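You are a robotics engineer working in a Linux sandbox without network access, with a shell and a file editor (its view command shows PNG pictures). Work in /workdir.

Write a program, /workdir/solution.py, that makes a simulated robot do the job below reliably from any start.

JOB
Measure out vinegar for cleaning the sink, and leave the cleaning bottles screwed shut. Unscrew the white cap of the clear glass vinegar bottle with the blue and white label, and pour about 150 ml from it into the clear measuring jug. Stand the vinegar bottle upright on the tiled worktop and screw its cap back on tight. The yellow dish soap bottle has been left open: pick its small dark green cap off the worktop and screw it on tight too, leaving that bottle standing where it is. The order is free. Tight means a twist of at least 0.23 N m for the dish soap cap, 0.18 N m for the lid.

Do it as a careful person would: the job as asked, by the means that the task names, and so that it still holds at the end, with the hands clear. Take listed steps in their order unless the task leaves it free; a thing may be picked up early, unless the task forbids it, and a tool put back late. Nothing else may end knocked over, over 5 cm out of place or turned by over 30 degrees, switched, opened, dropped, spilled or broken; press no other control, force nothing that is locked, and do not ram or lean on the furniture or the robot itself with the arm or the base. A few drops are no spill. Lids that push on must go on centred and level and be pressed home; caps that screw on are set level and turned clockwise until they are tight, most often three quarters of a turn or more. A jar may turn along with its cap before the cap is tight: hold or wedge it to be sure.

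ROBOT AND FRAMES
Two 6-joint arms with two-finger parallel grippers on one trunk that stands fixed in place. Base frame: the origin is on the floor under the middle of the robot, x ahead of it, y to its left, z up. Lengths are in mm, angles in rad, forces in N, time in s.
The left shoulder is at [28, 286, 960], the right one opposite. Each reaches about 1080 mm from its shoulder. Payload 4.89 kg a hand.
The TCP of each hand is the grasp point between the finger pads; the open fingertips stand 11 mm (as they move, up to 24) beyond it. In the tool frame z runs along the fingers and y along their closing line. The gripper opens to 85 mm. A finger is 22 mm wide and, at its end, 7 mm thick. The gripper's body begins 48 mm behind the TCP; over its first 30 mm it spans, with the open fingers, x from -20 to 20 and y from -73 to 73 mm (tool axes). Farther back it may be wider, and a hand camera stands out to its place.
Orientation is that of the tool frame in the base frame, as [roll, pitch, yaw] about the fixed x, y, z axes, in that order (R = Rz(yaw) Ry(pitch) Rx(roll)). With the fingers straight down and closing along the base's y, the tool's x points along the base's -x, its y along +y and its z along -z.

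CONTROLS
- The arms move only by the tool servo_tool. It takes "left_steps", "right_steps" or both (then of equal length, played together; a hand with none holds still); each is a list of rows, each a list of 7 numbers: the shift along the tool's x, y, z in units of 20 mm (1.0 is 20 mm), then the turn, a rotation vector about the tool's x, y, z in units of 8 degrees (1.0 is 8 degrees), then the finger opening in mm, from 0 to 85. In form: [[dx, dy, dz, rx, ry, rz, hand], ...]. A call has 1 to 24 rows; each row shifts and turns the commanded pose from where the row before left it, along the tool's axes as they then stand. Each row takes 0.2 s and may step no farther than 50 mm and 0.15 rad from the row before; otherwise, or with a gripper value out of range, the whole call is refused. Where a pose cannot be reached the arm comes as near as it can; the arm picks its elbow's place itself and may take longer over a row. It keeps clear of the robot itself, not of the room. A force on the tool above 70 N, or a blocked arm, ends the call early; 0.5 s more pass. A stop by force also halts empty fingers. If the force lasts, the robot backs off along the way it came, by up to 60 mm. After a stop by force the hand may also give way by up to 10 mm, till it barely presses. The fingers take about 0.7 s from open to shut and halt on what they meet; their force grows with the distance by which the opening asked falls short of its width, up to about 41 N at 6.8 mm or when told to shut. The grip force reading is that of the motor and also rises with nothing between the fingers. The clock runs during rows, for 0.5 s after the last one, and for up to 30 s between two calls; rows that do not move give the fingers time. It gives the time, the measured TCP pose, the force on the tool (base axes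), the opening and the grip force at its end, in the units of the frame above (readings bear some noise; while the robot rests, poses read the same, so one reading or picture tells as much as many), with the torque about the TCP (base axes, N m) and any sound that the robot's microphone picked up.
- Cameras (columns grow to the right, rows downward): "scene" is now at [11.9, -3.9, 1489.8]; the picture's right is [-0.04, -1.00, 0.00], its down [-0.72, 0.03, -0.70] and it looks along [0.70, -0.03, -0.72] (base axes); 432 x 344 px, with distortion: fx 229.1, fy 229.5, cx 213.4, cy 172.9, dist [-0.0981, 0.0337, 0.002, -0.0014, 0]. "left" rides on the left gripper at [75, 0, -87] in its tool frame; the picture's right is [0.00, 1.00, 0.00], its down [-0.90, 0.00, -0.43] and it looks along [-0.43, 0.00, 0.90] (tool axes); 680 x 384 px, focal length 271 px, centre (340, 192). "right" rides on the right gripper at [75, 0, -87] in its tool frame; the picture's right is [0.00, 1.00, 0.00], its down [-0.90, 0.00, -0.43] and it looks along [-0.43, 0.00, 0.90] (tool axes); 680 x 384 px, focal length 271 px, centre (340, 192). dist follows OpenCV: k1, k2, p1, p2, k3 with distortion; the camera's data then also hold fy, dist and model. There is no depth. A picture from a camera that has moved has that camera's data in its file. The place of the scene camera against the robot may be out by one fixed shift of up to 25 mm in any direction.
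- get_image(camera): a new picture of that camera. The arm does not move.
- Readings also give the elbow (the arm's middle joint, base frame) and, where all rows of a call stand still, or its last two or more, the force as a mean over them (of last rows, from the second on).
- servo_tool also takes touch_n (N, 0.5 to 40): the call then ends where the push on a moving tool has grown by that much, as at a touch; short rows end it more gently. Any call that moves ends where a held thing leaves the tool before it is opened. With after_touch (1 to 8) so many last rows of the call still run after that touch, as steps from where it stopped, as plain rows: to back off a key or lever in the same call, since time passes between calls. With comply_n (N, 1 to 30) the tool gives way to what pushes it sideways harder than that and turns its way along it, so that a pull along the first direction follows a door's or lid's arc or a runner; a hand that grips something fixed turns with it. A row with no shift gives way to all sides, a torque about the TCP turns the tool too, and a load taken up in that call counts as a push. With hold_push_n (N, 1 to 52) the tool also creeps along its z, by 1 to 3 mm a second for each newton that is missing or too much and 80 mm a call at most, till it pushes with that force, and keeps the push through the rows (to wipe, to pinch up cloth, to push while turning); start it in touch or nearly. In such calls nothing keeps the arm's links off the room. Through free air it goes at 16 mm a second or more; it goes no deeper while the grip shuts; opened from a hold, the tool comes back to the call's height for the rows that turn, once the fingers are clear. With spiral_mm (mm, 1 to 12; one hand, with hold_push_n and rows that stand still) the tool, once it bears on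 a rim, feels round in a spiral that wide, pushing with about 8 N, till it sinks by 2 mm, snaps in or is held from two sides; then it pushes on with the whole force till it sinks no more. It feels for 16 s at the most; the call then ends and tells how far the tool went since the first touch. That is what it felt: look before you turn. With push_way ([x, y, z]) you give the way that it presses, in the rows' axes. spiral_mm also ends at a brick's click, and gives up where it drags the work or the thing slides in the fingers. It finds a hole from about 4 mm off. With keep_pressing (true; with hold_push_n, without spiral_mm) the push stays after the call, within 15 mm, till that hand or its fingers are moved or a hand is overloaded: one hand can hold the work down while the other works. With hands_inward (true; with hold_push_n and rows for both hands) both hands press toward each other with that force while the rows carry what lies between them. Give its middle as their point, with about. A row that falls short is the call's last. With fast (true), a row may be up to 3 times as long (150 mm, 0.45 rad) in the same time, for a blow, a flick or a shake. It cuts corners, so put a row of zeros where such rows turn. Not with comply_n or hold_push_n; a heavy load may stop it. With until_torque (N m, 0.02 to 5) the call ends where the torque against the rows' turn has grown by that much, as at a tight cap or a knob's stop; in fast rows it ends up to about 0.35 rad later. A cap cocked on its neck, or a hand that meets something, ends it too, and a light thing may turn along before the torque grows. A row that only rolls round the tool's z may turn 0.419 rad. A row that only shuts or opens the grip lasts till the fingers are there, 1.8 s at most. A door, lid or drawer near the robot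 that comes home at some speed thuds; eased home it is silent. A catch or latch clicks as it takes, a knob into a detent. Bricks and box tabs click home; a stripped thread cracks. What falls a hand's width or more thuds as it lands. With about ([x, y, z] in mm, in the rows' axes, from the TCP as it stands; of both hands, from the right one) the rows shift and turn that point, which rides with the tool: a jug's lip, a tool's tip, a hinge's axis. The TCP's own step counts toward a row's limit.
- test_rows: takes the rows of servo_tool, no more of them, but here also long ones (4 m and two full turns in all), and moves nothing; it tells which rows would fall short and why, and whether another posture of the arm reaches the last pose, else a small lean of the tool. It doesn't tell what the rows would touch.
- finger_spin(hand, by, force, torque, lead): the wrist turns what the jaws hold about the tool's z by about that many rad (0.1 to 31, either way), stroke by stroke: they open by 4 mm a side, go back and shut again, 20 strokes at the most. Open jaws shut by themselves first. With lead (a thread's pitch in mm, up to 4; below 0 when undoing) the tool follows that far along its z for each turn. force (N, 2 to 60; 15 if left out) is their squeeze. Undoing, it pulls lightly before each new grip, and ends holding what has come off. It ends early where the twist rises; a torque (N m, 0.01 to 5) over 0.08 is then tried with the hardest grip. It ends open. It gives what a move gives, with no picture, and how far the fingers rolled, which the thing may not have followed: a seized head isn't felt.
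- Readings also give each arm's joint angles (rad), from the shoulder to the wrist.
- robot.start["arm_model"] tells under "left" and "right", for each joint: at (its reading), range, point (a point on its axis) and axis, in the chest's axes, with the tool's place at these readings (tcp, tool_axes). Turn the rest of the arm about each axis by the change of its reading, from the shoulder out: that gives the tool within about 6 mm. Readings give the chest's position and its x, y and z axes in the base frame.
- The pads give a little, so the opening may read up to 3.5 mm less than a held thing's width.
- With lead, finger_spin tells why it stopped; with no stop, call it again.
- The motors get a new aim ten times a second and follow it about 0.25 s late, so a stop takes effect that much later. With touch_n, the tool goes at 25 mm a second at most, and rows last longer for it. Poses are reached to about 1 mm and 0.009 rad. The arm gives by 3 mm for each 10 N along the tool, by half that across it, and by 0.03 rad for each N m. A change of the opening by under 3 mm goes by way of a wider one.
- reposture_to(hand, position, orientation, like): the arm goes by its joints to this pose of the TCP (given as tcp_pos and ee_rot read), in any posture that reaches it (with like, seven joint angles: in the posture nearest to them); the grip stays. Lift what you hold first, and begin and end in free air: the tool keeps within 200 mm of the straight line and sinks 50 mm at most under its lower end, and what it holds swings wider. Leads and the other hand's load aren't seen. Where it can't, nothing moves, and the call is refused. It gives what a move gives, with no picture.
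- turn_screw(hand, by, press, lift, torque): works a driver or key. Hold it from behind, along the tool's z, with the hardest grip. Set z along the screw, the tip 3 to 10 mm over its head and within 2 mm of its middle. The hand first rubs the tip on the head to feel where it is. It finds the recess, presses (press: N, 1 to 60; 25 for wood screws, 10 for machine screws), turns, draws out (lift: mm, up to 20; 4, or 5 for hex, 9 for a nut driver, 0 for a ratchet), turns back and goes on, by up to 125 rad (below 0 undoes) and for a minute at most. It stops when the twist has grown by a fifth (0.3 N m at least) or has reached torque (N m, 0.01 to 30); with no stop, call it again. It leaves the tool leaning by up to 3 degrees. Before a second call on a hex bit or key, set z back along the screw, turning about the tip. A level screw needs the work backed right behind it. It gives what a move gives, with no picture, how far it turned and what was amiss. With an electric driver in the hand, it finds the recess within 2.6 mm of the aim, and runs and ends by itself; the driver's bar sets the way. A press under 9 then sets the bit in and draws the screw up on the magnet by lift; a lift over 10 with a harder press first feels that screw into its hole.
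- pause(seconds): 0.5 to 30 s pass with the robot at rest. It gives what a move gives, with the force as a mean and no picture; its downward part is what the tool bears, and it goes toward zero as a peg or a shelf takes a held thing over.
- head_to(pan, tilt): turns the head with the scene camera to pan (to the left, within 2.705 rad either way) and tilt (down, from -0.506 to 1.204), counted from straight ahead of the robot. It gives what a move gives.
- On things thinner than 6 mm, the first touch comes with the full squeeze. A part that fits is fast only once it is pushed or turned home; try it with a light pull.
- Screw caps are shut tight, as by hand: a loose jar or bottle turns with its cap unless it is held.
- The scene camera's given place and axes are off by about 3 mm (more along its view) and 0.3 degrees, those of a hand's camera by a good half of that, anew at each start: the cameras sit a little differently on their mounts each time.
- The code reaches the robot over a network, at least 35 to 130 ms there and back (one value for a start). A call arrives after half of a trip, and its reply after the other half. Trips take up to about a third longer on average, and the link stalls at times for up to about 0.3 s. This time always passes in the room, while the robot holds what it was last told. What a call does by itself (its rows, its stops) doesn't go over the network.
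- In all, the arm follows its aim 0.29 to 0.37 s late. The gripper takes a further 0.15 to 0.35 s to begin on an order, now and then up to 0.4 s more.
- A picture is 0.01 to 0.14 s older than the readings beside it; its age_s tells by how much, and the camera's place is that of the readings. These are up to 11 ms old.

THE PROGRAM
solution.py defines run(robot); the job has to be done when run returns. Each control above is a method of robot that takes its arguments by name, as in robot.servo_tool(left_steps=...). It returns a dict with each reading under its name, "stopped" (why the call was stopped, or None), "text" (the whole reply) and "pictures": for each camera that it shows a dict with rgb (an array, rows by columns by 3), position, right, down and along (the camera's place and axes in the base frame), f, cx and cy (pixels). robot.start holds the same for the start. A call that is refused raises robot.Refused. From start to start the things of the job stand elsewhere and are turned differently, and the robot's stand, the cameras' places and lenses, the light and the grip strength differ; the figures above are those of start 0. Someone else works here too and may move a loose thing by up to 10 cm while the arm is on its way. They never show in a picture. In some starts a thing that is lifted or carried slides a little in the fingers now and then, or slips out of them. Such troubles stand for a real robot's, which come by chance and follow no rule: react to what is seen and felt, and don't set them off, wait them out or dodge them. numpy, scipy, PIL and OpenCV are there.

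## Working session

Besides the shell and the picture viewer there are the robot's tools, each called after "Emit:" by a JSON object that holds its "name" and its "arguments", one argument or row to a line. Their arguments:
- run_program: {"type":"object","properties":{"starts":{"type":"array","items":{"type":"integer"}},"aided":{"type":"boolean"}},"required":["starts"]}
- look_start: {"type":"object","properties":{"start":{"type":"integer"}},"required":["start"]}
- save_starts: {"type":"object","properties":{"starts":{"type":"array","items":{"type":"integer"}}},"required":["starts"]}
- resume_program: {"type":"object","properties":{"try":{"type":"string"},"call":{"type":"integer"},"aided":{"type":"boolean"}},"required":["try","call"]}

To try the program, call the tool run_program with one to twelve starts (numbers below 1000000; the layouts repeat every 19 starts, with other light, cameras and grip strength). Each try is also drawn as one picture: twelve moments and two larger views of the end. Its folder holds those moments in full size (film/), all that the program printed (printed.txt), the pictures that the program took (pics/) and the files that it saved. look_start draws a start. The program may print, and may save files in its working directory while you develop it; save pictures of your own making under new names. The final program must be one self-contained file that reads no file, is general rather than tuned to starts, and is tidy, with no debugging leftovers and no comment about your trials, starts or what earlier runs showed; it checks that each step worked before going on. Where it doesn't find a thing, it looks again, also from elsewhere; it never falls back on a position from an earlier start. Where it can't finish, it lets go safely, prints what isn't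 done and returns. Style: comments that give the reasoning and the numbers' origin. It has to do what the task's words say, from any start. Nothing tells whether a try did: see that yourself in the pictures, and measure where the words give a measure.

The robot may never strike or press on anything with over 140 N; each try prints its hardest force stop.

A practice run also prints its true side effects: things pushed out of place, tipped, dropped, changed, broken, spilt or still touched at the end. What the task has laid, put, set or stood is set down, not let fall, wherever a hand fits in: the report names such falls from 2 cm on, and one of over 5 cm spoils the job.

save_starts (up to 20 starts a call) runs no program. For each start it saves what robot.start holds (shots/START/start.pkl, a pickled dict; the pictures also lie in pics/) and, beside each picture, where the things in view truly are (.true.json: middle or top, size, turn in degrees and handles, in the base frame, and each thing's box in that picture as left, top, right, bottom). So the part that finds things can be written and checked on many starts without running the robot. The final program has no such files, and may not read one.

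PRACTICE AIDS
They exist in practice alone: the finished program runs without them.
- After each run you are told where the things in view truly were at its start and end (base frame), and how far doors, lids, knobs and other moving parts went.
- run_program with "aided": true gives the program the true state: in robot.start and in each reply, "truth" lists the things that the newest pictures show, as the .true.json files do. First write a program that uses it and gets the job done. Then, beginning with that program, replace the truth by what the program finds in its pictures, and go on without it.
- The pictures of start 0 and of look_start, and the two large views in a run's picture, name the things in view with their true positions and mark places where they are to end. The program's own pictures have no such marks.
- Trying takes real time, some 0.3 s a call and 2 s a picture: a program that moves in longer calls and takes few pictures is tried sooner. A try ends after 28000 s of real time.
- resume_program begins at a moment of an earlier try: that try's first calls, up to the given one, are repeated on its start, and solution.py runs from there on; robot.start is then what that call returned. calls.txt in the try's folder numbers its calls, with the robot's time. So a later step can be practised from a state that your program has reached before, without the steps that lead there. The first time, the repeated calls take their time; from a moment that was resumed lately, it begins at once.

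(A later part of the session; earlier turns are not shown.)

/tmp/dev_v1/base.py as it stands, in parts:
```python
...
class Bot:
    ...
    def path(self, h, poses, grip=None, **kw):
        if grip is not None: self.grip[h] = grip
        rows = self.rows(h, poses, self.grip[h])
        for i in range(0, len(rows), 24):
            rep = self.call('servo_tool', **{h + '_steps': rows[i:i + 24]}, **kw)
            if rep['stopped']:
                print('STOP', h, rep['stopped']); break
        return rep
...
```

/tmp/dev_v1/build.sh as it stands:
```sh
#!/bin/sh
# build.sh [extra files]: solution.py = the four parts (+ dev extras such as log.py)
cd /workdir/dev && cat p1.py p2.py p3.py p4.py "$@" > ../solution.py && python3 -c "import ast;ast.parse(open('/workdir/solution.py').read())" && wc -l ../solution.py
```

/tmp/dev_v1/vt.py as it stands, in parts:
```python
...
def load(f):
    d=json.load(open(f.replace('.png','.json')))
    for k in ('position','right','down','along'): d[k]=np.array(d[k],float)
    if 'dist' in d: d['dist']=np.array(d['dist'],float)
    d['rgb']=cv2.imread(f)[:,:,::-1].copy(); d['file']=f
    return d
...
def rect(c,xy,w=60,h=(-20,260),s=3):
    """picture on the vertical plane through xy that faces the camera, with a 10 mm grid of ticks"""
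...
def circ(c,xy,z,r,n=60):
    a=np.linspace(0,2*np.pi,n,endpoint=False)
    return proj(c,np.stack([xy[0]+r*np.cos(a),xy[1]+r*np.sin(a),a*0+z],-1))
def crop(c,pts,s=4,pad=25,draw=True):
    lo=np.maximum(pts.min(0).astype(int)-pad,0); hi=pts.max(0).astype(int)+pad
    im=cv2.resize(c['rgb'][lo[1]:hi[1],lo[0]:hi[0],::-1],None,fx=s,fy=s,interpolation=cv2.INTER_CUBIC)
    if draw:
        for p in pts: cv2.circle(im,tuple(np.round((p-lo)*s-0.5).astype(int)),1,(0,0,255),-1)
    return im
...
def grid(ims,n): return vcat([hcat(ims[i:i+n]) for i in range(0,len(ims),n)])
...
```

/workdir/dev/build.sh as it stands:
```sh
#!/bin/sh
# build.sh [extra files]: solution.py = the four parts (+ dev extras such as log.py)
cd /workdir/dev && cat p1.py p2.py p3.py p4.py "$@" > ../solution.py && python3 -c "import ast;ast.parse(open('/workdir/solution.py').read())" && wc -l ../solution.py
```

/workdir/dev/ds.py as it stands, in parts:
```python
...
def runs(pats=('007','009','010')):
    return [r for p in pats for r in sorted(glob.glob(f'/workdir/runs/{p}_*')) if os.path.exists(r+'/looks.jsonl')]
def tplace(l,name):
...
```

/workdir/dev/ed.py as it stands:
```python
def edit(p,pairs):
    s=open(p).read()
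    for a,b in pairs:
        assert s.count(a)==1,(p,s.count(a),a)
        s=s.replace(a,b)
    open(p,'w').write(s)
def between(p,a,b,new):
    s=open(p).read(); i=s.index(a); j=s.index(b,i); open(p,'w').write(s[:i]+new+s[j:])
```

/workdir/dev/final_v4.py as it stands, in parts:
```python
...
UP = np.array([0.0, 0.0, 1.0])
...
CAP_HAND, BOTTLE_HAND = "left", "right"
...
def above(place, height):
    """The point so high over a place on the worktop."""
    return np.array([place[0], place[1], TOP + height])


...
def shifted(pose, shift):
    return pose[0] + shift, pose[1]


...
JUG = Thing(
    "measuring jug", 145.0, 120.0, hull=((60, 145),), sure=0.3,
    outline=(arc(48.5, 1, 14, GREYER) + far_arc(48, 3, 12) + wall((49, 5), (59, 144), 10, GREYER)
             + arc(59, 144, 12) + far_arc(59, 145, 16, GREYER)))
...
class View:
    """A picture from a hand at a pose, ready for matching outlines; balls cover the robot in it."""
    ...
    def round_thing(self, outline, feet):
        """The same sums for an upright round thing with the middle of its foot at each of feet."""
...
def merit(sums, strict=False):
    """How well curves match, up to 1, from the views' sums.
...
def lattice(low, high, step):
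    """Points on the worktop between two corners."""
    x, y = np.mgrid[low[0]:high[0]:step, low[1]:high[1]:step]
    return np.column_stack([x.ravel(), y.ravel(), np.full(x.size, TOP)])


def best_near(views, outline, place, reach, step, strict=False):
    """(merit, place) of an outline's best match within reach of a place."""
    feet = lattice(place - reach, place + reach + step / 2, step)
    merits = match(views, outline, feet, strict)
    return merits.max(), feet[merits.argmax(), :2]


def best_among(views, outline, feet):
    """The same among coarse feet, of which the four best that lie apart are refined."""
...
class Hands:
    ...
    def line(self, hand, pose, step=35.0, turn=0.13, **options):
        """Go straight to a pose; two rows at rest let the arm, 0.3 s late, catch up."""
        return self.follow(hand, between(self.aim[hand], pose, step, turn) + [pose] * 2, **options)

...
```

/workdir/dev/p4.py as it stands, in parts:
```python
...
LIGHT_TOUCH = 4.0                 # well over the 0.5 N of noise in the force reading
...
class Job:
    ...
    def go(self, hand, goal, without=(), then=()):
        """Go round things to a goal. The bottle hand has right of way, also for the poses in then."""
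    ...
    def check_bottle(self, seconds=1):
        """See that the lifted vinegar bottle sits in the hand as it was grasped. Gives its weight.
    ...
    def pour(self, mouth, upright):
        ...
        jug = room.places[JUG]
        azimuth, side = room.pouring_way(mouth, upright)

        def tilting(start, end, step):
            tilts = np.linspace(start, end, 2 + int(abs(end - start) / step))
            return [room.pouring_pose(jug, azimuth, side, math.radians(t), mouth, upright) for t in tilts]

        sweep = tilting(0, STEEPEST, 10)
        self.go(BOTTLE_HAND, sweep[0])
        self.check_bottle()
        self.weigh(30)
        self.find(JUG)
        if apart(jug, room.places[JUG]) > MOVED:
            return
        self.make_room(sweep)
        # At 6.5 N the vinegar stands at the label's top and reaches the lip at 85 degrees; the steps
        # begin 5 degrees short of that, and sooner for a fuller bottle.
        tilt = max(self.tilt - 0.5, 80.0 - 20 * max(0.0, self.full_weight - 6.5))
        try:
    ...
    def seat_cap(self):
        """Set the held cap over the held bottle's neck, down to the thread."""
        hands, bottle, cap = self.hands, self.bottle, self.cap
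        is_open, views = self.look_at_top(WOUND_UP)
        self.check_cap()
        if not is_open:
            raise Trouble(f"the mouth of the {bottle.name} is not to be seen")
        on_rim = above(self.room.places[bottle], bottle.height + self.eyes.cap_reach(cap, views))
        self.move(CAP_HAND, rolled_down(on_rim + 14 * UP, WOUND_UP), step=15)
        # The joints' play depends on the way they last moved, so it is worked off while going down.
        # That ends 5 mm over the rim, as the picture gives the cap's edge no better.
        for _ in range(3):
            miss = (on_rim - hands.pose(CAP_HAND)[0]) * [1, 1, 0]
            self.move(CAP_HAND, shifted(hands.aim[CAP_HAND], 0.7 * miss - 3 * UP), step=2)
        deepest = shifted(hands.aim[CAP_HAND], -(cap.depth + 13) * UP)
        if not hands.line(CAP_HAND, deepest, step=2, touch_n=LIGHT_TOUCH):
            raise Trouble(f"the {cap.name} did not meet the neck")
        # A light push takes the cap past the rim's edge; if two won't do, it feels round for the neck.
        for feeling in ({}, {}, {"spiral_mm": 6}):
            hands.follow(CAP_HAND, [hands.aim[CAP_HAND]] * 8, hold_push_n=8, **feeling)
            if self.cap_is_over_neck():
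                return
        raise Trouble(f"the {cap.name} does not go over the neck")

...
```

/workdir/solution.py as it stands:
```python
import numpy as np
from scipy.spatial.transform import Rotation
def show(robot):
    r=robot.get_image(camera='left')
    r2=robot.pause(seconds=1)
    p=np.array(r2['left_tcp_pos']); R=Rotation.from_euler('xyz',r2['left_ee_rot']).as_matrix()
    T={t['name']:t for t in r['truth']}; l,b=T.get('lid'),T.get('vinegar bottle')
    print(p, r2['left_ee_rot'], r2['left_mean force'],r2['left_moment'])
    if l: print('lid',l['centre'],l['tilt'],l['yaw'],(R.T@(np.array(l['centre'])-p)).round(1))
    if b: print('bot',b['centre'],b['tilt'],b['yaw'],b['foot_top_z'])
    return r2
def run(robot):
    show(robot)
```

View /tmp/a.png

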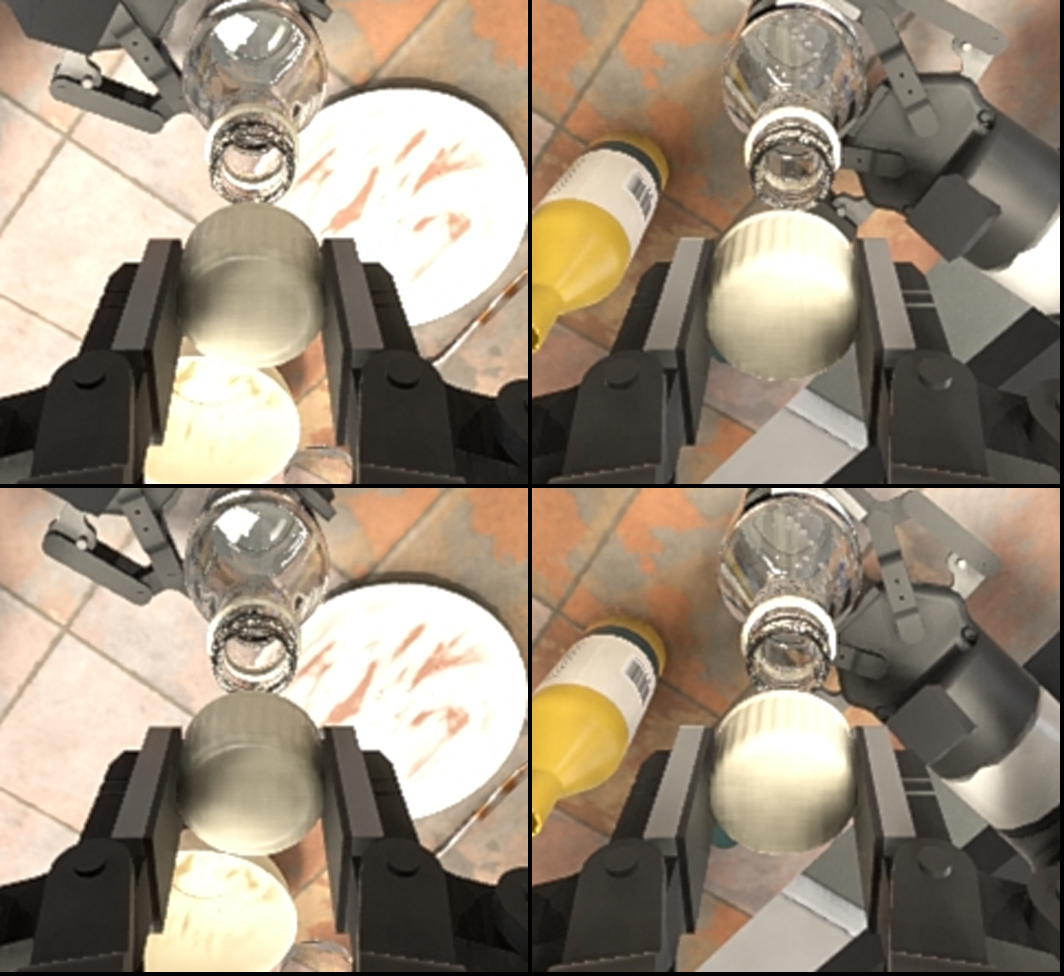

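Emit:
{"name": "resume_program", "arguments": {
  "try": "048_start198",
  "call": 153,
  "aided": true
}}

```text
start 198: the program ran to its end; ended at 583 s after 2 calls; force stops 0; side effects: vinegar is still touched; vinegar/cap is still touched; picture: runs/050_start198/film.png
truly, at the start (base frame, mm): vinegar bottle middle [505.0, 131.0, 1019.0], turned -51.0 degrees; measuring jug middle [458.0, -203.0, 975.0], turned -106.0 degrees; tiled worktop top [770.0, 20.0, 903.0], turned -90.0 degrees; dish soap bottle middle [631.0, 166.0, 996.0], turned -147.0 degrees; lid middle [505.0, 131.0, 1130.0], turned -51.0 degrees; dish soap cap middle [480.0, 250.0, 911.0], turned -90.0 degrees
truly, at the end (base frame, mm): vinegar bottle middle [598.0, 11.0, 1019.0], turned -60.0 degrees; measuring jug middle [458.0, -203.0, 975.0], turned -106.0 degrees; tiled worktop top [770.0, 20.0, 903.0], turned -90.0 degrees; dish soap bottle middle [631.0, 166.0, 996.0], turned -147.0 degrees; lid middle [599.0, 10.0, 1136.0], turned -103.0 degrees; side plate middle [760.0, -40.0, 913.0], turned -90.0 degrees; worn rusty scourer middle [845.0, 90.0, 920.0], turned -50.0 degrees; dish soap cap middle [480.0, 250.0, 911.0], turned -90.0 degrees; cereal bowl middle [750.0, -250.0, 937.0], turned -90.0 degrees; fork middle [895.0, -100.0, 914.0], turned -88.0 degrees; food waste caddy middle [1015.0, 60.0, 997.0], turned -90.0 degrees; food waste caddy lid middle [1014.0, 60.0, 1098.0], turned to -0.0 degrees (shut 0.0, open 108.0); tumbler middle [910.0, -290.0, 949.0], turned -90.0 degrees; dish cloth middle [919.0, 309.0, 904.0], its own corners [[761.0, 465.0, 904.0], [764.0, 162.0, 905.0], [1068.0, 159.0, 904.0], [1065.0, 462.0, 906.0]], 100%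 lying open
truly, parts that move: kettle lid turns from 0 (shut) to 82 (open) degrees: -0 at the start, -0 to -0 on the way, -0 at the end; kettle switch turns from 0 (shut) to 14 (open) degrees: 0 at the start, 0 to 0 on the way, 0 at the end; food waste caddy lid turns from 0 (shut) to 108 (open) degrees: -0 at the start, -0 to -0 on the way, -0 at the end
[ 597.7   11.2 1144.8] [-3.136, -0.004, -0.897] [0.09, 0.02, -0.1] [-0.03, 0.02, -0.01]
lid [599.0, 10.0, 1136.0] 0 -103.0 [ 1.7 -0.2  8.8]
bot [598.0, 11.0, 1019.0] 0 -60.0 [903.0, 1136.0]
```

```bash
cd /workdir && cp dev/final_v4.py solution.py && cat > dev/reacheval.py <<'E'
import sys,glob,json,pickle; sys.path.insert(0,'dev'); sys.path.insert(0,'.')
from vt import *
import final_v4 as S
T=np.array([[0,1,0],[-0.9,0,-0.43],[-0.43,0,0.9]]).T; T/=np.linalg.norm(T,axis=0)
out=[]
for d in sorted(sum([glob.glob(f'runs/{p}_*') for p in ('023','029','041','046','048')],[])):
    fs=sorted(glob.glob(d+'/pics/*_left.json'))
    j=json.load(open(fs[0])); 
    # the given mount, from the first picture (tool straight down at the start)
    P=[]
    for f in fs:
        c=json.load(open(f)); A=np.array([c['right'],c['down'],c['along']]).T
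        R=A@T.T; p=np.array(c['position'])-R@S.CAMERA_IN_TOOL
        P.append((f,p,R))
    for i,((f,p,R),(g,q,Q)) in enumerate(zip(P,P[1:])):
        if np.linalg.norm(p-q)<8 and R[:,0]@Q[:,0]<-0.95 and R[2,2]<-.99:
            b=S.VINEGAR if p[2]>1190 else S.SOAP
            V=[]
            for ff,pp,RR in ((f,p,R),(g,q,Q)):
                c=load(ff.replace('.json','.png')); V.append(S.View(c,(pp,RR),np.zeros(3),np.zeros((0,4))))
            fits=[S.best_near([v],b.open_top,p[:2],18,1,True) for v in V]
            fits=[S.best_near([v],b.open_top,pl,1.5,.25,True) for v,(_,pl) in zip(V,fits)]
            if min(m for m,_ in fits)<.25: continue
            e=np.array([*(fits[0][1]-fits[1][1])/2,0]); V[0].eye-=e; V[1].eye+=e
            L=np.arange(-2,38,.5)
            def M(dx,dy,vs=V): return S.merit(v.round_thing(b.cap.gripped,v.tcp+dx*v.tool_axes[:,0]+dy*v.tool_axes[:,1]+np.outer(L,v.tool_axes[:,2])) for v in vs)
            m=M(0,0)
            G=[(M(dx,dy).max(),dx,dy,L[M(dx,dy).argmax()]) for dx in np.arange(-4,4.1,1) for dy in np.arange(-2,2.1,.5)]
            Gy=max(g for g in G if g[1]==0)
            print(f[5:-10],b.cap.name[:5],np.round([x for x,_ in fits],2),(R.T@e).round(1)[:2],'m',round(m.max(),2),L[m.argmax()],'| y',np.round(Gy,2),'| xy',np.round(max(G),2),flush=True)
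E
export OMP_NUM_THREADS=1; timeout 570 python3 dev/reacheval.py > /tmp/reach.txt; grep white /tmp/reach.txt | sed 's/_start//; s/pics.//'; grep green /tmp/reach.txt | sort -t m -k2 | head -12
```

```text
023150/114 white [0.42 0.55] [1.  0.9] m 0.38 18.0 | y [ 0.4  0.  -1.  19.5] | xy [ 0.56 -3.    0.   23.  ]
023150/149 white [0.43 0.54] [1.3 1. ] m 0.38 19.5 | y [ 0.4  0.  -0.5 19.5] | xy [ 0.63 -4.    0.   24.  ]
023151/116 white [0.58 0.47] [ 0.3 -0.3] m 0.08 5.5 | y [ 0.14  0.   -1.5   1.5 ] | xy [ 0.21  4.   -1.5  -1.5 ]
023151/182 white [0.51 0.56] [ 0.2 -0.1] m 0.44 23.0 | y [ 0.45  0.   -0.5  23.  ] | xy [ 0.59 -3.    0.   27.  ]
023152/107 white [0.57 0.56] [-3.4  0.5] m 0.57 24.0 | y [ 0.57  0.   -0.5  24.  ] | xy [ 0.61  1.   -0.5  23.  ]
023153/122 white [0.52 0.55] [-1.3 -0.7] m 0.57 22.5 | y [ 0.57  0.    0.   22.5 ] | xy [ 0.71 -2.    0.   25.  ]
023154/116 white [0.45 0.53] [-0.2  1. ] m 0.54 25.0 | y [ 0.56  0.   -0.5  25.  ] | xy [ 0.63 -2.   -0.5  27.5 ]
023155/141 white [0.52 0.58] [-1.1  1.4] m 0.56 21.0 | y [ 0.56  0.    0.   21.  ] | xy [ 0.64 -2.   -0.5  23.5 ]
023156/111 white [0.51 0.56] [-1.9  0.5] m 0.65 23.5 | y [ 0.65  0.    0.   23.5 ] | xy [ 0.65  0.    0.   23.5 ]
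023157/117 white [0.54 0.55] [-1.9 -0.1] m 0.61 23.0 | y [ 0.61  0.    0.   23.  ] | xy [ 0.65 -2.    0.   25.5 ]
023158/123 white [0.5  0.58] [0.2 1.1] m 0.47 23.5 | y [ 0.48  0.    0.5  23.5 ] | xy [ 0.66 -3.    0.   27.  ]
023159/113 white [0.45 0.55] [1.3 0.8] m 0.48 23.0 | y [ 0.51  0.   -1.   23.  ] | xy [ 0.57 -2.   -0.5  25.5 ]
023160/116 white [0.39 0.52] [-0.9  0.1] m 0.56 23.5 | y [ 0.56  0.    0.   23.5 ] | xy [ 0.56  0.    0.   23.5 ]
023161/105 white [0.47 0.52] [1.7 1.6] m 0.57 24.0 | y [ 0.57  0.    0.   24.  ] | xy [ 0.63 -2.    0.   26.  ]
029162/123 white [0.49 0.47] [ 2.2 -0.1] m 0.54 25.5 | y [ 0.54  0.    0.   25.5 ] | xy [ 0.61  2.    0.   23.  ]
029163/117 white [0.42 0.54] [-2.6  2.6] m 0.54 26.5 | y [ 0.55  0.   -0.5  26.5 ] | xy [ 0.55 -1.   -0.5  27.5 ]
029164/118 white [0.5  0.46] [ 1.5 -0.7] m 0.62 30.0 | y [ 0.62  0.    0.   30.  ] | xy [ 0.62  0.    0.   30.  ]
029164/170 white [0.44 0.51] [ 1.5 -0.7] m 0.56 28.5 | y [ 0.56  0.    0.   28.5 ] | xy [ 0.59 -1.    0.   30.  ]
029164/223 white [0.41 0.49] [ 1.8 -0.6] m 0.61 29.0 | y [ 0.61  0.    0.   29.  ] | xy [ 0.61 -1.    0.   30.5 ]
029165/116 white [0.37 0.53] [-0.6 -0. ] m 0.63 26.5 | y [ 0.63  0.    0.   26.5 ] | xy [ 0.63  0.    0.   26.5 ]
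029166/106 white [0.46 0.59] [-2.3 -0.5] m 0.48 27.5 | y [ 0.49  0.   -0.5  27.  ] | xy [ 0.6 -3.  -0.5 31. ]
029167/137 white [0.51 0.53] [0.8 1.1] m 0.6 26.5 | y [ 0.61  0.    0.5  26.5 ] | xy [ 0.61  0.    0.5  26.5 ]
029168/116 white [0.44 0.54] [-1.7  1.8] m 0.51 26.5 | y [ 0.51  0.    0.   26.5 ] | xy [ 0.56 -2.    0.   29.  ]
029169/114 white [0.5  0.54] [-1.1 -1.5] m 0.49 25.0 | y [ 0.5  0.   0.5 25. ] | xy [ 0.5 -1.   0.5 26. ]
029170/113 white [0.54 0.5 ] [-0.8 -0.2] m 0.58 26.0 | y [ 0.6  0.   0.5 26. ] | xy [ 0.6  0.   0.5 26. ]
029171/106 white [0.48 0.49] [ 0.4 -0.1] m 0.6 26.5 | y [ 0.6  0.   0.  26.5] | xy [ 0.6  0.   0.  26.5]
029172/116 white [0.47 0.48] [ 0.5 -2.1] m 0.57 26.5 | y [ 0.57  0.    0.   26.5 ] | xy [ 0.59 -1.    0.   28.  ]
029173/086 white [0.57 0.6 ] [ 1.  -0.2] m 0.11 11.5 | y [ 0.13  0.    1.   11.  ] | xy [ 0.13  0.    1.   11.  ]
029173/154 white [0.42 0.5 ] [ 1.1 -0.1] m 0.54 26.5 | y [ 0.55  0.   -0.5  27.  ] | xy [ 0.58  1.   -0.5  25.5 ]
041174/131 white [0.48 0.53] [ 0.8 -0.3] m 0.59 24.5 | y [ 0.59  0.    0.   24.5 ] | xy [ 0.61 -1.    0.   26.  ]
041175/116 white [0.52 0.53] [ 2.3 -0.1] m 0.59 24.5 | y [ 0.59  0.    0.   24.5 ] | xy [ 0.59  0.    0.   24.5 ]
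041176/098 white [0.48 0.6 ] [-0.8 -1. ] m 0.07 6.5 | y [0.07 0.   2.   6.  ] | xy [ 0.08 -3.   -1.    0.5 ]
041176/177 white [0.49 0.58] [-0.4 -1.3] m 0.42 27.0 | y [ 0.42  0.    0.   27.  ] | xy [ 0.59 -4.    0.   31.  ]
041177/106 white [0.46 0.53] [-1.  -0.7] m 0.35 19.5 | y [ 0.38  0.    1.   21.  ] | xy [ 0.64 -4.    0.   26.5 ]
041178/117 white [0.46 0.52] [-0.8 -0.6] m 0.53 25.0 | y [ 0.53  0.   -0.5  25.5 ] | xy [ 0.55 -1.   -0.5  26.5 ]
041179/112 white [0.37 0.5 ] [0.8 1. ] m 0.57 27.0 | y [ 0.57  0.    0.   27.  ] | xy [ 0.63  1.    0.   26.  ]
041180/109 white [0.41 0.5 ] [ 1.1 -0.1] m 0.57 27.0 | y [ 0.57  0.    0.   27.  ] | xy [ 0.63 -2.    0.   30.  ]
041181/115 white [0.52 0.51] [ 0.1 -1.9] m 0.64 26.5 | y [ 0.64  0.    0.   26.5 ] | xy [ 0.64  1.    0.   25.5 ]
041182/112 white [0.53 0.57] [ 1.6 -1.6] m 0.57 13.5 | y [ 0.57  0.    0.   13.5 ] | xy [ 0.57  0.    0.   13.5 ]
041183/107 white [0.42 0.56] [-0.3  1.5] m 0.6 25.5 | y [ 0.6  0.  -0.5 25.5] | xy [ 0.6  0.  -0.5 25.5]
041184/116 white [0.35 0.56] [ 0.  -1.4] m 0.56 25.0 | y [ 0.56  0.    0.   25.  ] | xy [ 0.58  1.    0.   24.  ]
041185/110 white [0.44 0.49] [-2. -2.] m 0.53 27.0 | y [ 0.53  0.    0.   27.  ] | xy [ 0.62  2.    0.   24.5 ]
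046186/142 white [0.47 0.57] [0.  1.1] m 0.57 24.5 | y [ 0.58  0.   -0.5  24.5 ] | xy [ 0.61 -1.   -0.5  26.  ]
046187/117 white [0.47 0.47] [0.1 0.1] m 0.47 24.5 | y [ 0.47  0.    0.   24.5 ] | xy [ 0.51 -2.    0.   27.  ]
046188/117 white [0.47 0.57] [-1.9 -0.7] m 0.53 26.5 | y [ 0.55  0.    0.5  26.5 ] | xy [ 0.55  0.    0.5  26.5 ]
046189/120 white [0.51 0.57] [-0.3  1.7] m 0.57 26.5 | y [ 0.57  0.    0.   26.5 ] | xy [ 0.58 -1.    0.   28.  ]
046190/116 white [0.47 0.53] [-0.3  2. ] m 0.6 25.0 | y [ 0.6  0.  -0.5 25. ] | xy [ 0.63 -1.   -0.5  26.5 ]
046191/114 white [0.42 0.53] [ 0.1 -0.7] m 0.64 27.5 | y [ 0.65  0.   -0.5  27.  ] | xy [ 0.65  0.   -0.5  27.  ]
046192/126 white [0.45 0.53] [1.  0.7] m 0.49 26.0 | y [ 0.49  0.    0.   26.  ] | xy [ 0.59 -2.    0.   28.5 ]
046193/142 white [0.46 0.55] [ 0.7 -1.8] m 0.58 26.5 | y [ 0.58  0.    0.5  26.5 ] | xy [ 0.58  0.    0.5  26.5 ]
046194/123 white [0.42 0.56] [-0.8  1.1] m 0.64 27.0 | y [ 0.64  0.    0.   27.  ] | xy [ 0.64  0.    0.   27.  ]
046195/117 white [0.53 0.47] [-0.  -0.3] m 0.58 25.0 | y [ 0.58  0.    0.   25.  ] | xy [ 0.61  1.    0.   24.  ]
046196/121 white [0.41 0.57] [ 1.5 -1.2] m 0.44 26.5 | y [ 0.44  0.    0.   26.5 ] | xy [ 0.63 -3.    0.   30.5 ]
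046197/128 white [0.43 0.53] [-1.3  0.5] m 0.52 26.5 | y [ 0.52  0.    0.   26.5 ] | xy [ 0.62  2.    0.   24.  ]
046197/196 white [0.4  0.55] [-1.3  0.5] m 0.53 26.5 | y [ 0.53  0.    0.   26.5 ] | xy [ 0.63  2.    0.   24.  ]
048198/104 white [0.5  0.54] [-0.7 -2.6] m 0.25 15.5 | y [ 0.25  0.    0.   15.5 ] | xy [ 0.34 -3.   -1.   19.  ]
048198/178 white [0.36 0.55] [-0.5 -2.5] m 0.4 24.5 | y [ 0.41  0.   -0.5  24.5 ] | xy [ 0.42 -2.   -0.5  29.5 ]
048198/226 white [0.36 0.5 ] [-0.5 -2.8] m 0.6 27.0 | y [ 0.6  0.   0.  27. ] | xy [ 0.63 -1.    0.   28.5 ]
048199/126 white [0.5  0.55] [-0.2  2.1] m 0.62 26.5 | y [ 0.62  0.    0.   26.5 ] | xy [ 0.63 -1.    0.   28.  ]
048200/122 white [0.47 0.57] [-0.9  1.1] m 0.57 24.0 | y [ 0.57  0.    0.   24.  ] | xy [ 0.57  0.    0.   24.  ]
048201/119 white [0.39 0.52] [-1.4  0.6] m 0.59 26.0 | y [ 0.59  0.    0.   26.  ] | xy [ 0.63 -1.    0.   27.5 ]
048202/111 white [0.49 0.46] [-0.1 -0.5] m 0.65 25.5 | y [ 0.65  0.    0.   25.5 ] | xy [ 0.68 -1.    0.   27.  ]
048203/116 white [0.52 0.57] [0.8 0.6] m 0.49 21.5 | y [ 0.49  0.    0.   21.5 ] | xy [ 0.54 -2.    0.   24.5 ]
048204/121 white [0.45 0.58] [0.3 0.2] m 0.58 26.0 | y [ 0.59  0.   -0.5  26.  ] | xy [ 0.61 -1.   -0.5  27.5 ]
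048205/150 white [0.48 0.45] [-0.3  0.6] m 0.6 26.0 | y [ 0.6  0.   0.  26. ] | xy [ 0.6  0.   0.  26. ]
048206/121 white [0.44 0.5 ] [-1.7 -0.6] m 0.47 25.0 | y [ 0.47  0.    0.   25.  ] | xy [ 0.49 -1.    0.   26.5 ]
048207/120 white [0.39 0.44] [1.1 0.8] m 0.43 28.0 | y [ 0.43  0.    0.5  28.  ] | xy [ 0.47  1.    0.   26.5 ]
048208/122 white [0.5  0.59] [-1.  -2.2] m 0.58 25.5 | y [ 0.6  0.  -0.5 25. ] | xy [ 0.6  1.  -0.5 23.5]
048209/123 white [0.48 0.44] [ 0.4 -0.9] m 0.64 26.0 | y [ 0.64  0.    0.   26.  ] | xy [ 0.64  0.    0.   26.  ]
023_start158/pics/176 green [0.66 0.66] [1.2 1.1] m 0.56 20.0 | y [ 0.56  0.    0.   20.  ] | xy [ 0.59 -1.    0.   21.5 ]
046_start192/pics/196 green [0.72 0.69] [1.6 0.6] m 0.56 24.5 | y [ 0.56  0.    0.   24.5 ] | xy [ 0.63 -3.    0.   28.  ]
048_start198/pics/284 green [0.67 0.68] [-0.3 -2.4] m 0.61 25.0 | y [ 0.61  0.    0.   25.  ] | xy [ 0.65 -2.    0.   27.5 ]
041_start177/pics/172 green [0.65 0.68] [-0.5 -0.6] m 0.61 26.5 | y [ 0.61  0.    0.   26.5 ] | xy [ 0.7 -2.   0.  29. ]
041_start176/pics/248 green [0.67 0.67] [ 0.  -1.2] m 0.62 24.0 | y [ 0.63  0.    0.5  24.  ] | xy [ 0.77 -4.    0.   29.  ]
029_start168/pics/169 green [0.71 0.68] [-1.1  1.8] m 0.62 25.0 | y [ 0.62  0.    0.   25.  ] | xy [ 0.7 -3.   0.  29. ]
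046_start186/pics/199 green [0.69 0.61] [0.8 0.9] m 0.64 19.5 | y [ 0.64  0.    0.   19.5 ] | xy [ 0.69 -2.    0.   22.  ]
023_start150/pics/200 green [0.69 0.69] [1.9 1.1] m 0.64 22.5 | y [ 0.64  0.    0.   22.5 ] | xy [ 0.7 -2.   0.  25. ]
041_start183/pics/164 green [0.69 0.69] [-0.2  1.3] m 0.65 23.0 | y [ 0.65  0.    0.   23.  ] | xy [ 0.66  1.    0.   21.5 ]
029_start164/pics/274 green [0.7  0.67] [ 2.1 -0.5] m 0.65 26.0 | y [ 0.66  0.   -0.5  26.  ] | xy [ 0.71 -2.   -0.5  29.  ]
041_start180/pics/165 green [0.6  0.65] [1.7 0.2] m 0.65 26.5 | y [ 0.65  0.    0.   26.5 ] | xy [ 0.69 -1.    0.   28.  ]
046_start196/pics/192 green [0.66 0.66] [ 1.9 -1.3] m 0.65 27.0 | y [ 0.65  0.    0.   27.  ] | xy [ 0.71 -2.    0.   29.5 ]
```

```bash
cd /workdir && for d in runs/03[6-9]_* runs/04[0245]_*; do echo "# $d"; grep -hE "   (top|reach|over)" $d/printed.txt | grep -v "top.*False" | sed -E 's/\[\[.*\]\] err/err/; s/\[\[.*//; s/vinegar bottle/V/; s/dish soap bottle/S/; s/  +/ /g' | tr '\n' ';' | sed 's/; top/\n top/g'; echo; done | cut -c1-220 | head -90
```

```text
# runs/036_start170

# runs/037_start170

# runs/038_start164

# runs/039_start150
 top V True err [-0.9 0.6] ; reach 25.0 0.43 [-0.3 0.2 24.6]; over False 4.0 [-0.5 1.1]; over True 11.2 [5.5 3.7]
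 top V True err [1.1 0.1] ; reach 25.5 0.43 [-0.4 -0.2 25.3]; over False 0.6 [0.6 1.4]; over True 0.6 [-1.5 -5.2]
 top V True err [-0.5 0.3] ; reach 25.0 0.44 [-0.2 -0.3 24.5]; over True 4.1 [-0.1 0.2]
 top S True err [-1.4 0.4] ; reach 24.5 0.56 [ 0. 0.3 24.9]; over True 9.0 [-0.2 -0.3]
 top S True err [-0.6 0.3] ; reach 24.0 0.53 [-0.8 -0.5 25. ]; over True -1.3 [-0.2 1.9]
 top S True err [-0.9 0.3] ; reach 24.5 0.47 [-0.7 0.5 25.4]; over True 9.1 [ 0.4 -0.5];
# runs/039_start152
 top V True err [ 0.4 -0.5] ; reach 25.5 0.21 [ 1.8 -0.3 25.5]; over True -0.3 [0.6 1. ]
 top V True err [ 0.1 -0.4] ; reach 26.0 0.2 [ 2.1 0.5 25.6]; over True 3.8 [ 0.1 -0.4]
 top V True err [ 0.5 -0.8] ; reach 25.0 0.09 [ 1.7 0.4 25.8]; over True -0.8 [1. 0.6]
 top S True err [ 0.3 -0.6] ; reach 24.0 0.65 [ 1. 0.4 24.9]; over False -0.6 [0.6 1.3]; over True 9.0 [-2.4 4. ]
 top S True err [1.8 0.2] ; reach 24.5 0.57 [ 1. 0.1 25. ]; over True 0.3 [-0.1 1.2]
 top S True err [ 1. -0.4] ; reach 24.5 0.66 [ 0.9 -0.4 24.9]; over True 9.5 [-0.4 0.3];
# runs/039_start157
 top V True err [-0.9 0.8] ; reach 26.0 0.59 [ 0.5 0.1 25.3]; over True 0.7 [0.7 0.4]
 top V True err [-0.8 0.8] ; reach 25.5 0.61 [ 0.1 -0.2 24.8]; over True 0.0 [1.5 0.4]
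 top V True err [-0.9 0.5] ; reach 26.0 0.6 [ 0.3 0.1 25.3]; over True 11.9 [ 0.2 -0.1];
# runs/039_start164
 top V True err [-0.3 -0.9] ; reach 28.0 0.52 [-0.4 -0.3 24.6]; over True 3.2 [ 0.2 -0.2]
 top V True err [ 0.2 -0.9] ; reach 22.5 0.58 [-0.1 -0.2 18.5]; over True 4.7 [0.4 0.9]
 top V True err [ 0.2 -0.9] ; reach 22.5 0.55 [ 0.1 0.2 18.1]; over True 7.7 [0.4 1.8]
 top S True err [ 0.3 -1.5] ; reach 27.0 0.53 [ 0.8 0.2 21.9]; over True 4.5 [0.5 1.4]
 top S True err [ 0.2 -1.4] ; reach 21.0 0.48 [ 0.8 0. 18. ]; over True 2.9 [0.1 1. ]
 top S True err [ 0.1 -1.6] ; reach 21.0 0.53 [ 0.8 0.1 18.2]; over True 5.6 [-0.9 0.2];
# runs/039_start168
 top V True err [-0.2 -0.3] ; reach 26.0 0.55 [ 0.3 0. 24.6]; over True 0.5 [0.8 0.6]
 top V True err [ 0. -0.5] ; reach 26.0 0.55 [ 0.2 -0.1 24.8]; over False 1.0 [1.8 1. ]; over True 12.1 [-1.3 -4.1]
 top V True err [-0.3 -0.3] ; reach 26.0 0.57 [-0.7 0. 25. ]; over True 12.5 [-0.1 -0.1]
 top S True err [-0.7 -0.2] ; reach 25.0 0.5 [-0.9 0.2 25.1]; over False 2.5 [0.8 0.9]; over True 8.9 [-2.1 8.7]
 top S True err [-0.4 -0.1] ; reach 25.0 0.55 [-0.6 -0.1 24.7]; over True -0.4 [0.1 1.4]
 top S True err [ 0.1 -0.2] ; reach 25.0 0.49 [-1.3 -0.4 25.4]; over True 9.5 [0.8 0.3];
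# runs/039_start170
 top V True err [0.1 0.2] ; reach 26.0 0.55 [ 1.1 -0.1 25.2]; over True 1.4 [0.2 0.8]
 top V True err [0.1 0.1] ; reach 25.5 0.53 [ 0.9 -0.1 24.2]; over True 1.0 [-0.3 0.9]
 top V True err [0.2 0. ] ; reach 26.0 0.53 [ 0.6 0. 25. ]; over True 13.3 [-0.6 0.1]
 top S True err [-0.2 0.5] ; reach 27.0 0.73 [ 1.1 0. 25.8]; over True 11.2 [ 0.8 -0.6]
 top S True err [-0.5 1.2] ; reach 27.0 0.72 [ 0.8 0.2 25.8]; over True 1.2 [0.7 1. ]
 top S True err [-0. 0.7] ; reach 26.5 0.71 [ 1. 0.4 25.1]; over True 10.5 [-0.3 -0.3];
# runs/040_start150
 top V True err [-0.8 -0.1] ; reach 24.0 0.44 [-0.3 -0.4 24.2]; over True 10.9 [ 0.6 -1. ]
 top V True err [-1. -0.2] ; reach 24.0 0.46 [-0.1 -0.1 23.9]; over False -0.4 [-1.5 -1.3]; over True 11.4 [ 0. -0.9]
 top V True err [-1.3 -0.2] ; reach 24.0 0.4 [-0.2 0.2 23.5]; over False -0.3 [-1. -0.6]; over True 10.7 [ 1.5 -4.6]
 top V True err [-1.1 -1.5] ; reach 24.5 0.45 [-0.3 -0.2 24.6]; over False 0.4 [-0.6 -0.1]; over True 11.1 [0.6 2.1]
 top S True err [-0.4 0.1] ; reach 26.0 0.55 [-0.5 0.1 26. ]; over True 9.5 [ 0.5 -0.7]
 top S True err [-0.5 -0. ] ; reach 26.0 0.57 [-0.3 0.5 26.4]; over False -0.3 [-1.4 -0.6]; over True 9.3 [ 0.3 -2.2]
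 top S True err [-0.7 -0.3] ; reach 26.0 0.53 [-0.5 0. 26.5]; over False 2.7 [ 0.3 -0.2]; over True 8.8 [-6.7 -1.4]
 top S True err [-3.2 0.8] ; reach 26.5 0.58 [-0.2 0.2 26.2]; over True 9.7 [ 0.6 -0.8];
# runs/040_start152
 top V True err [ 0.5 -1.2] ; reach 24.5 0.37 [ 0.9 -0. 24.9]; over False 0.0 [-0.2 -0.7]; over True 11.4 [-1.2 1.8]
 top V True err [ 0.4 -1.1] ; reach 24.5 0.35 [ 1.1 -0.5 24.9]; over True 11.6 [-1.1 -0.8]
 top V True err [ 0.5 -1.5] ; reach 24.5 0.34 [ 1.2 -0.1 24.4]; over False 0.4 [-1.1 -1. ]; over True 11.2 [-4.4 1.6]
 top V True err [ 0.7 -1. ] ; reach 24.5 0.33 [ 1.6 0.1 24.2]; over False 0.0 [-0.7 -0. ]; over True 11.5 [-3.8 3.7]
 top S True err [ 0.6 -0.9] ; reach 26.5 0.5 [ 1.4 0.2 26.4]; over False 0.3 [-0.6 -0.2]; over True 10.0 [-1.9 1.8]
 top S True err [ 0.2 -0.8] ; reach 26.0 0.45 [ 1.6 0.2 26.4]; over False -0.2 [-0.5 -0.4]; over True 9.5 [0.2 3.7]
 top S True err [-0.3 -0.8] ; reach 26.0 0.47 [ 1.5 0.2 26.5]; over False 4.5 [ 0. -0.7]; over True 9.6 [-0.5 -1.7]
 top S True err [ 0.2 -0.3] ; reach 26.0 0.44 [ 1.2 -0.4 26.5]; over True 9.7 [-0.3 -0.6];
# runs/040_start157
 top V True err [-0.9 0.2] ; reach 27.0 0.64 [ 0.6 0.4 25.2]; over True 12.9 [-0.4 -0.2]
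 top V True err [-1.1 0.3] ; reach 27.0 0.61 [ 0.9 0.2 25.1]; over False 1.2 [ 0.3 -0.8]; over True 12.7 [ 2.9 -0.8]
 top V True err [-1. 0.3] ; reach 27.0 0.66 [ 0.7 0.3 25.7]; over False 1.2 [-0.5 -0.5]; over True 12.7 [-1.3 2.7]
 top V True err [-0.6 0.6] ; reach 26.5 0.58 [ 0.7 -0.5 25.2]; over False 5.0 [-1. -0.1]; over True 11.9 [ 0. -5.]
 top S True err [-0.4 0.2] ; reach 24.5 0.55 [-0.4 0.1 24.8]; over True 8.8 [ 0.3 -0.5]
 top S True err [-0.9 0.6] ; reach 25.0 0.58 [-1.1 -0.1 25.2]; over False 3.5 [-0. -0.2]; over True 9.6 [-0. -0.7]
 top S True err [-1.1 0.6] ; reach 16.0 0.59 [ 0.5 -0.1 15.2]; over True 10.8 [-0.1 -0.2]
 top S True err [-0.3 0.6] ; reach 15.5 0.63 [ 1. 0.1 14.6]; over True 10.0 [-1. -1.2]
 top S True err [-0.6 1. ] ; reach 15.5 0.62 [ 0.2 -0.3 15.2]; over True 0.5 [1.2 0. ]
 top S True err [-0.8 1.1] ; reach 15.5 0.67 [ 1. -0.6 15.5]; over False 0.3 [-0.8 -0.1]; over True 10.1 [ 1.3 -1.5];
# runs/040_start164
 top V True err [ 0.3 -1.5] ; reach 29.5 0.6 [-0.1 -0.4 25.6]; over True 15.5 [-0.7 0.5]
 top V True err [ 0.5 -0.9] ; reach 28.5 0.57 [-0.3 0. 25.4]; over True 14.5 [ 0.4 -0.9]
 top V True err [ 0.5 -1.2] ; reach 28.5 0.56 [ 0. 0. 26.]; over False 3.1 [ 0.3 -1.5]; over True 14.7 [1.1 4.8]
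 top V True err [ 0.6 -1.2] ; reach 27.0 0.43 [ 0.1 -0.1 25.2]; over False 1.3 [ 0. -1.6]; over True 13.0 [-2.7 0.3]
 top S True err [-0.1 -1.5] ; reach 26.0 0.53 [ 0.3 -0.2 25. ]; over True 10.9 [-0.4 1. ]
 top S True err [ 0.1 -1.5] ; reach 26.0 0.56 [-0.1 0.3 25.1]; over False 1.0 [0.6 0.3]; over True 10.6 [-1. 2.8]
 top S True err [ 0.5 -2.1] ; reach 25.0 0.62 [-0.3 -0. 21.9]; over False 2.9 [-1.4 -0.9]; over True 12.8 [ 0.8 -2.4]
 top S True err [ 0.7 -1.4] ; reach 24.0 0.66 [ 0.2 -0.5 22.1]; over True 2.1 [-1.1 -0.6]
 top S True err [ 0.6 -1.2] ; reach 33.5 0.57 [ 0.2 -0. 33.9]; over True 10.0 [-1.4 0.5]
 top S True err [ 9.5 -0.6] 
 top S True err [10.1 -0.5] 
 top S True err [10.1 -1. ] ;
# runs/040_start168
 top V True err [-0.5 0. ] ; reach 25.5 0.48 [-1. 0.5 25.5]; over True 11.2 [0.5 0.2]
 top V True err [-0.2 -0.6] ; reach 25.5 0.49 [-0.6 0.1 25.8]; over False -0.2 [-0.5 -0.6]; over True 11.2 [ 0.4 -3. ]
```

```bash
cd /workdir && python3 - <<'E'
import sys; sys.path.insert(0,'dev')
from ed import edit
edit('dev/p4.py',[
("""        deepest = shifted(hands.aim[CAP_HAND], -(cap.depth + 13) * UP)
        if not hands.line(CAP_HAND, deepest, step=2, touch_n=LIGHT_TOUCH):
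""","""        # The rest goes by touch, far enough even for a cap that has since slid up to the TCP.
        point, axes = hands.aim[CAP_HAND]
        if not hands.line(CAP_HAND, (above(point, bottle.height - cap.depth), axes), step=2, touch_n=LIGHT_TOUCH):
"""),
("""        self.go(BOTTLE_HAND, sweep[0])
        self.check_bottle()
""","""        self.go(BOTTLE_HAND, sweep[0])
        self.check_bottle()      # one that has slipped on the way should not hang here through a weighing
"""),
])
E
dev/build.sh && awk 'length>120' solution.py | wc -l && diff solution.py dev/final_v4.py; export OMP_NUM_THREADS=1; nproc; timeout 500 python3 dev/fake.py plain 0 19 6 2>&1 | tail -8
```

```text
1531 ../solution.py
0
1248c1248
<         self.check_bottle()      # one that has slipped on the way should not hang here through a weighing
---
>         self.check_bottle()
1403,1405c1403,1404
<         # The rest goes by touch, far enough even for a cap that has since slid up to the TCP.
<         point, axes = hands.aim[CAP_HAND]
<         if not hands.line(CAP_HAND, (above(point, bottle.height - cap.depth), axes), step=2, touch_n=LIGHT_TOUCH):
---
>         deepest = shifted(hands.aim[CAP_HAND], -(cap.depth + 13) * UP)
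>         if not hands.line(CAP_HAND, deepest, step=2, touch_n=LIGHT_TOUCH):
1
0 ok  holds 2 carry 1925 cpu 2 (8, 'attempt/<lambda>/shut/seat_cap/line') (29, 'h2/hold/grasp/move/line') [] []
6 ok  holds 2 carry 1933 cpu 2 (-3, 'run/attempt/<lambda>/shut/tighten_cap') (31, 'trial/run/attempt/measure_vinegar/pour') [] []
12 ok  holds 2 carry 1658 cpu 2 (18, 'run/attempt/<lambda>/shut/tighten_cap') (31, 'trial/run/attempt/measure_vinegar/pour') [] []
18 ok  holds 2 carry 2211 cpu 3 (8, 'run/attempt/<lambda>/shut/tighten_cap') (31, '<lambda>/shut/seat_cap/look_at_top/go') [] []
```

```bash
cd /workdir && cp solution.py dev/final_v5.py && cat > dev/juglevel.py <<'E'
import sys,glob; sys.path.insert(0,'dev')
from vt import *
import final_v4 as S
ims=[]
for d in sys.argv[1:]:
    d=glob.glob(f'runs/{d}')[0]
    f=sorted(glob.glob(d+'/pics/*_right.png'))[-1]; c=load(f)
    v=S.View(c,(np.zeros(3),np.eye(3)),np.zeros(3),np.zeros((0,4)))
    m,p=S.best_among([v],S.JUG.outline,S.lattice((440,-480),(620,-60),4.))
    im=rect(c,p,w=70,h=(-70,170),s=3) if 0 else crop(c,np.vstack([circ(c,p,903,48),circ(c,p,1048,59)]),s=4,pad=6,draw=False)
    t=open(d+'/printed.txt').read().split('Poured ')[1][:6]
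    cv2.putText(im,d[-3:]+' '+t,(4,18),0,0.6,(255,0,0),2); ims.append(im)
cv2.imwrite('/tmp/a.png',grid(ims,3))
E
python3 dev/juglevel.py 048_start198 048_start201 048_start202 048_start205 048_start207 048_start208
```

```text
(no output)
```

View /tmp/a.png

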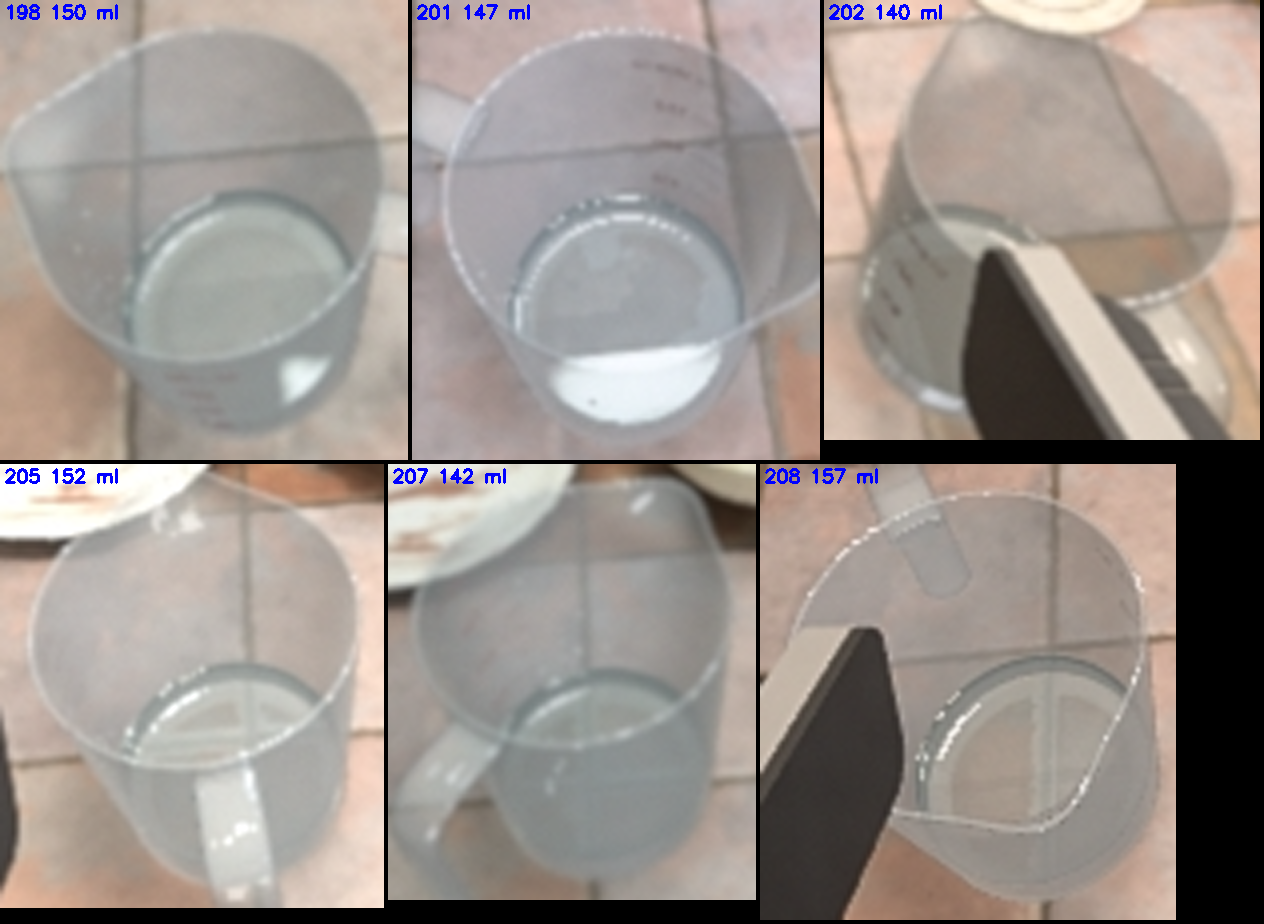

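```bash
cd /workdir && cat > dev/juglevel.py <<'E'
import sys,glob; sys.path.insert(0,'dev')
from vt import *
import final_v4 as S
ims=[]
z=np.arange(3,100,.1); r=47+z*10.5/144; vol=np.cumsum(np.pi*r*r*.1)/1000
for d in sys.argv[1:]:
    d=glob.glob(f'runs/{d}')[0]
    f=sorted(glob.glob(d+'/pics/*_right.png'))[-1]; c=load(f)
    v=S.View(c,(np.zeros(3),np.eye(3)),np.zeros(3),np.zeros((0,4)))
    m,p=S.best_among([v],S.JUG.outline,S.lattice((440,-480),(620,-60),4.))
    pts=np.vstack([circ(c,p,903,48),circ(c,p,1048,59)]); s=5
    im=crop(c,pts,s=s,pad=6,draw=False); lo=np.maximum(pts.min(0).astype(int)-6,0)
    for q in pts[::2]: cv2.circle(im,tuple(np.round((q-lo)*s-.5).astype(int)),1,(0,0,0),-1)
    for ml,col in ((75,(255,0,0)),(150,(0,0,255)),(225,(0,160,0))):
        i=np.searchsorted(vol,ml)
        for q in circ(c,p,903+z[i],r[i],40): cv2.circle(im,tuple(np.round((q-lo)*s-.5).astype(int)),1,col,-1)
    t=open(d+'/printed.txt').read().split('Poured ')[1][:6]
    cv2.putText(im,d[-3:]+' '+t,(4,18),0,0.6,(255,0,0),2); ims.append(im)
cv2.imwrite('/tmp/a.png',grid(ims,2))
E
python3 dev/juglevel.py 048_start198 048_start201 048_start205 048_start208; cmp solution.py dev/final_v5.py
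```

```text
(no output)
```

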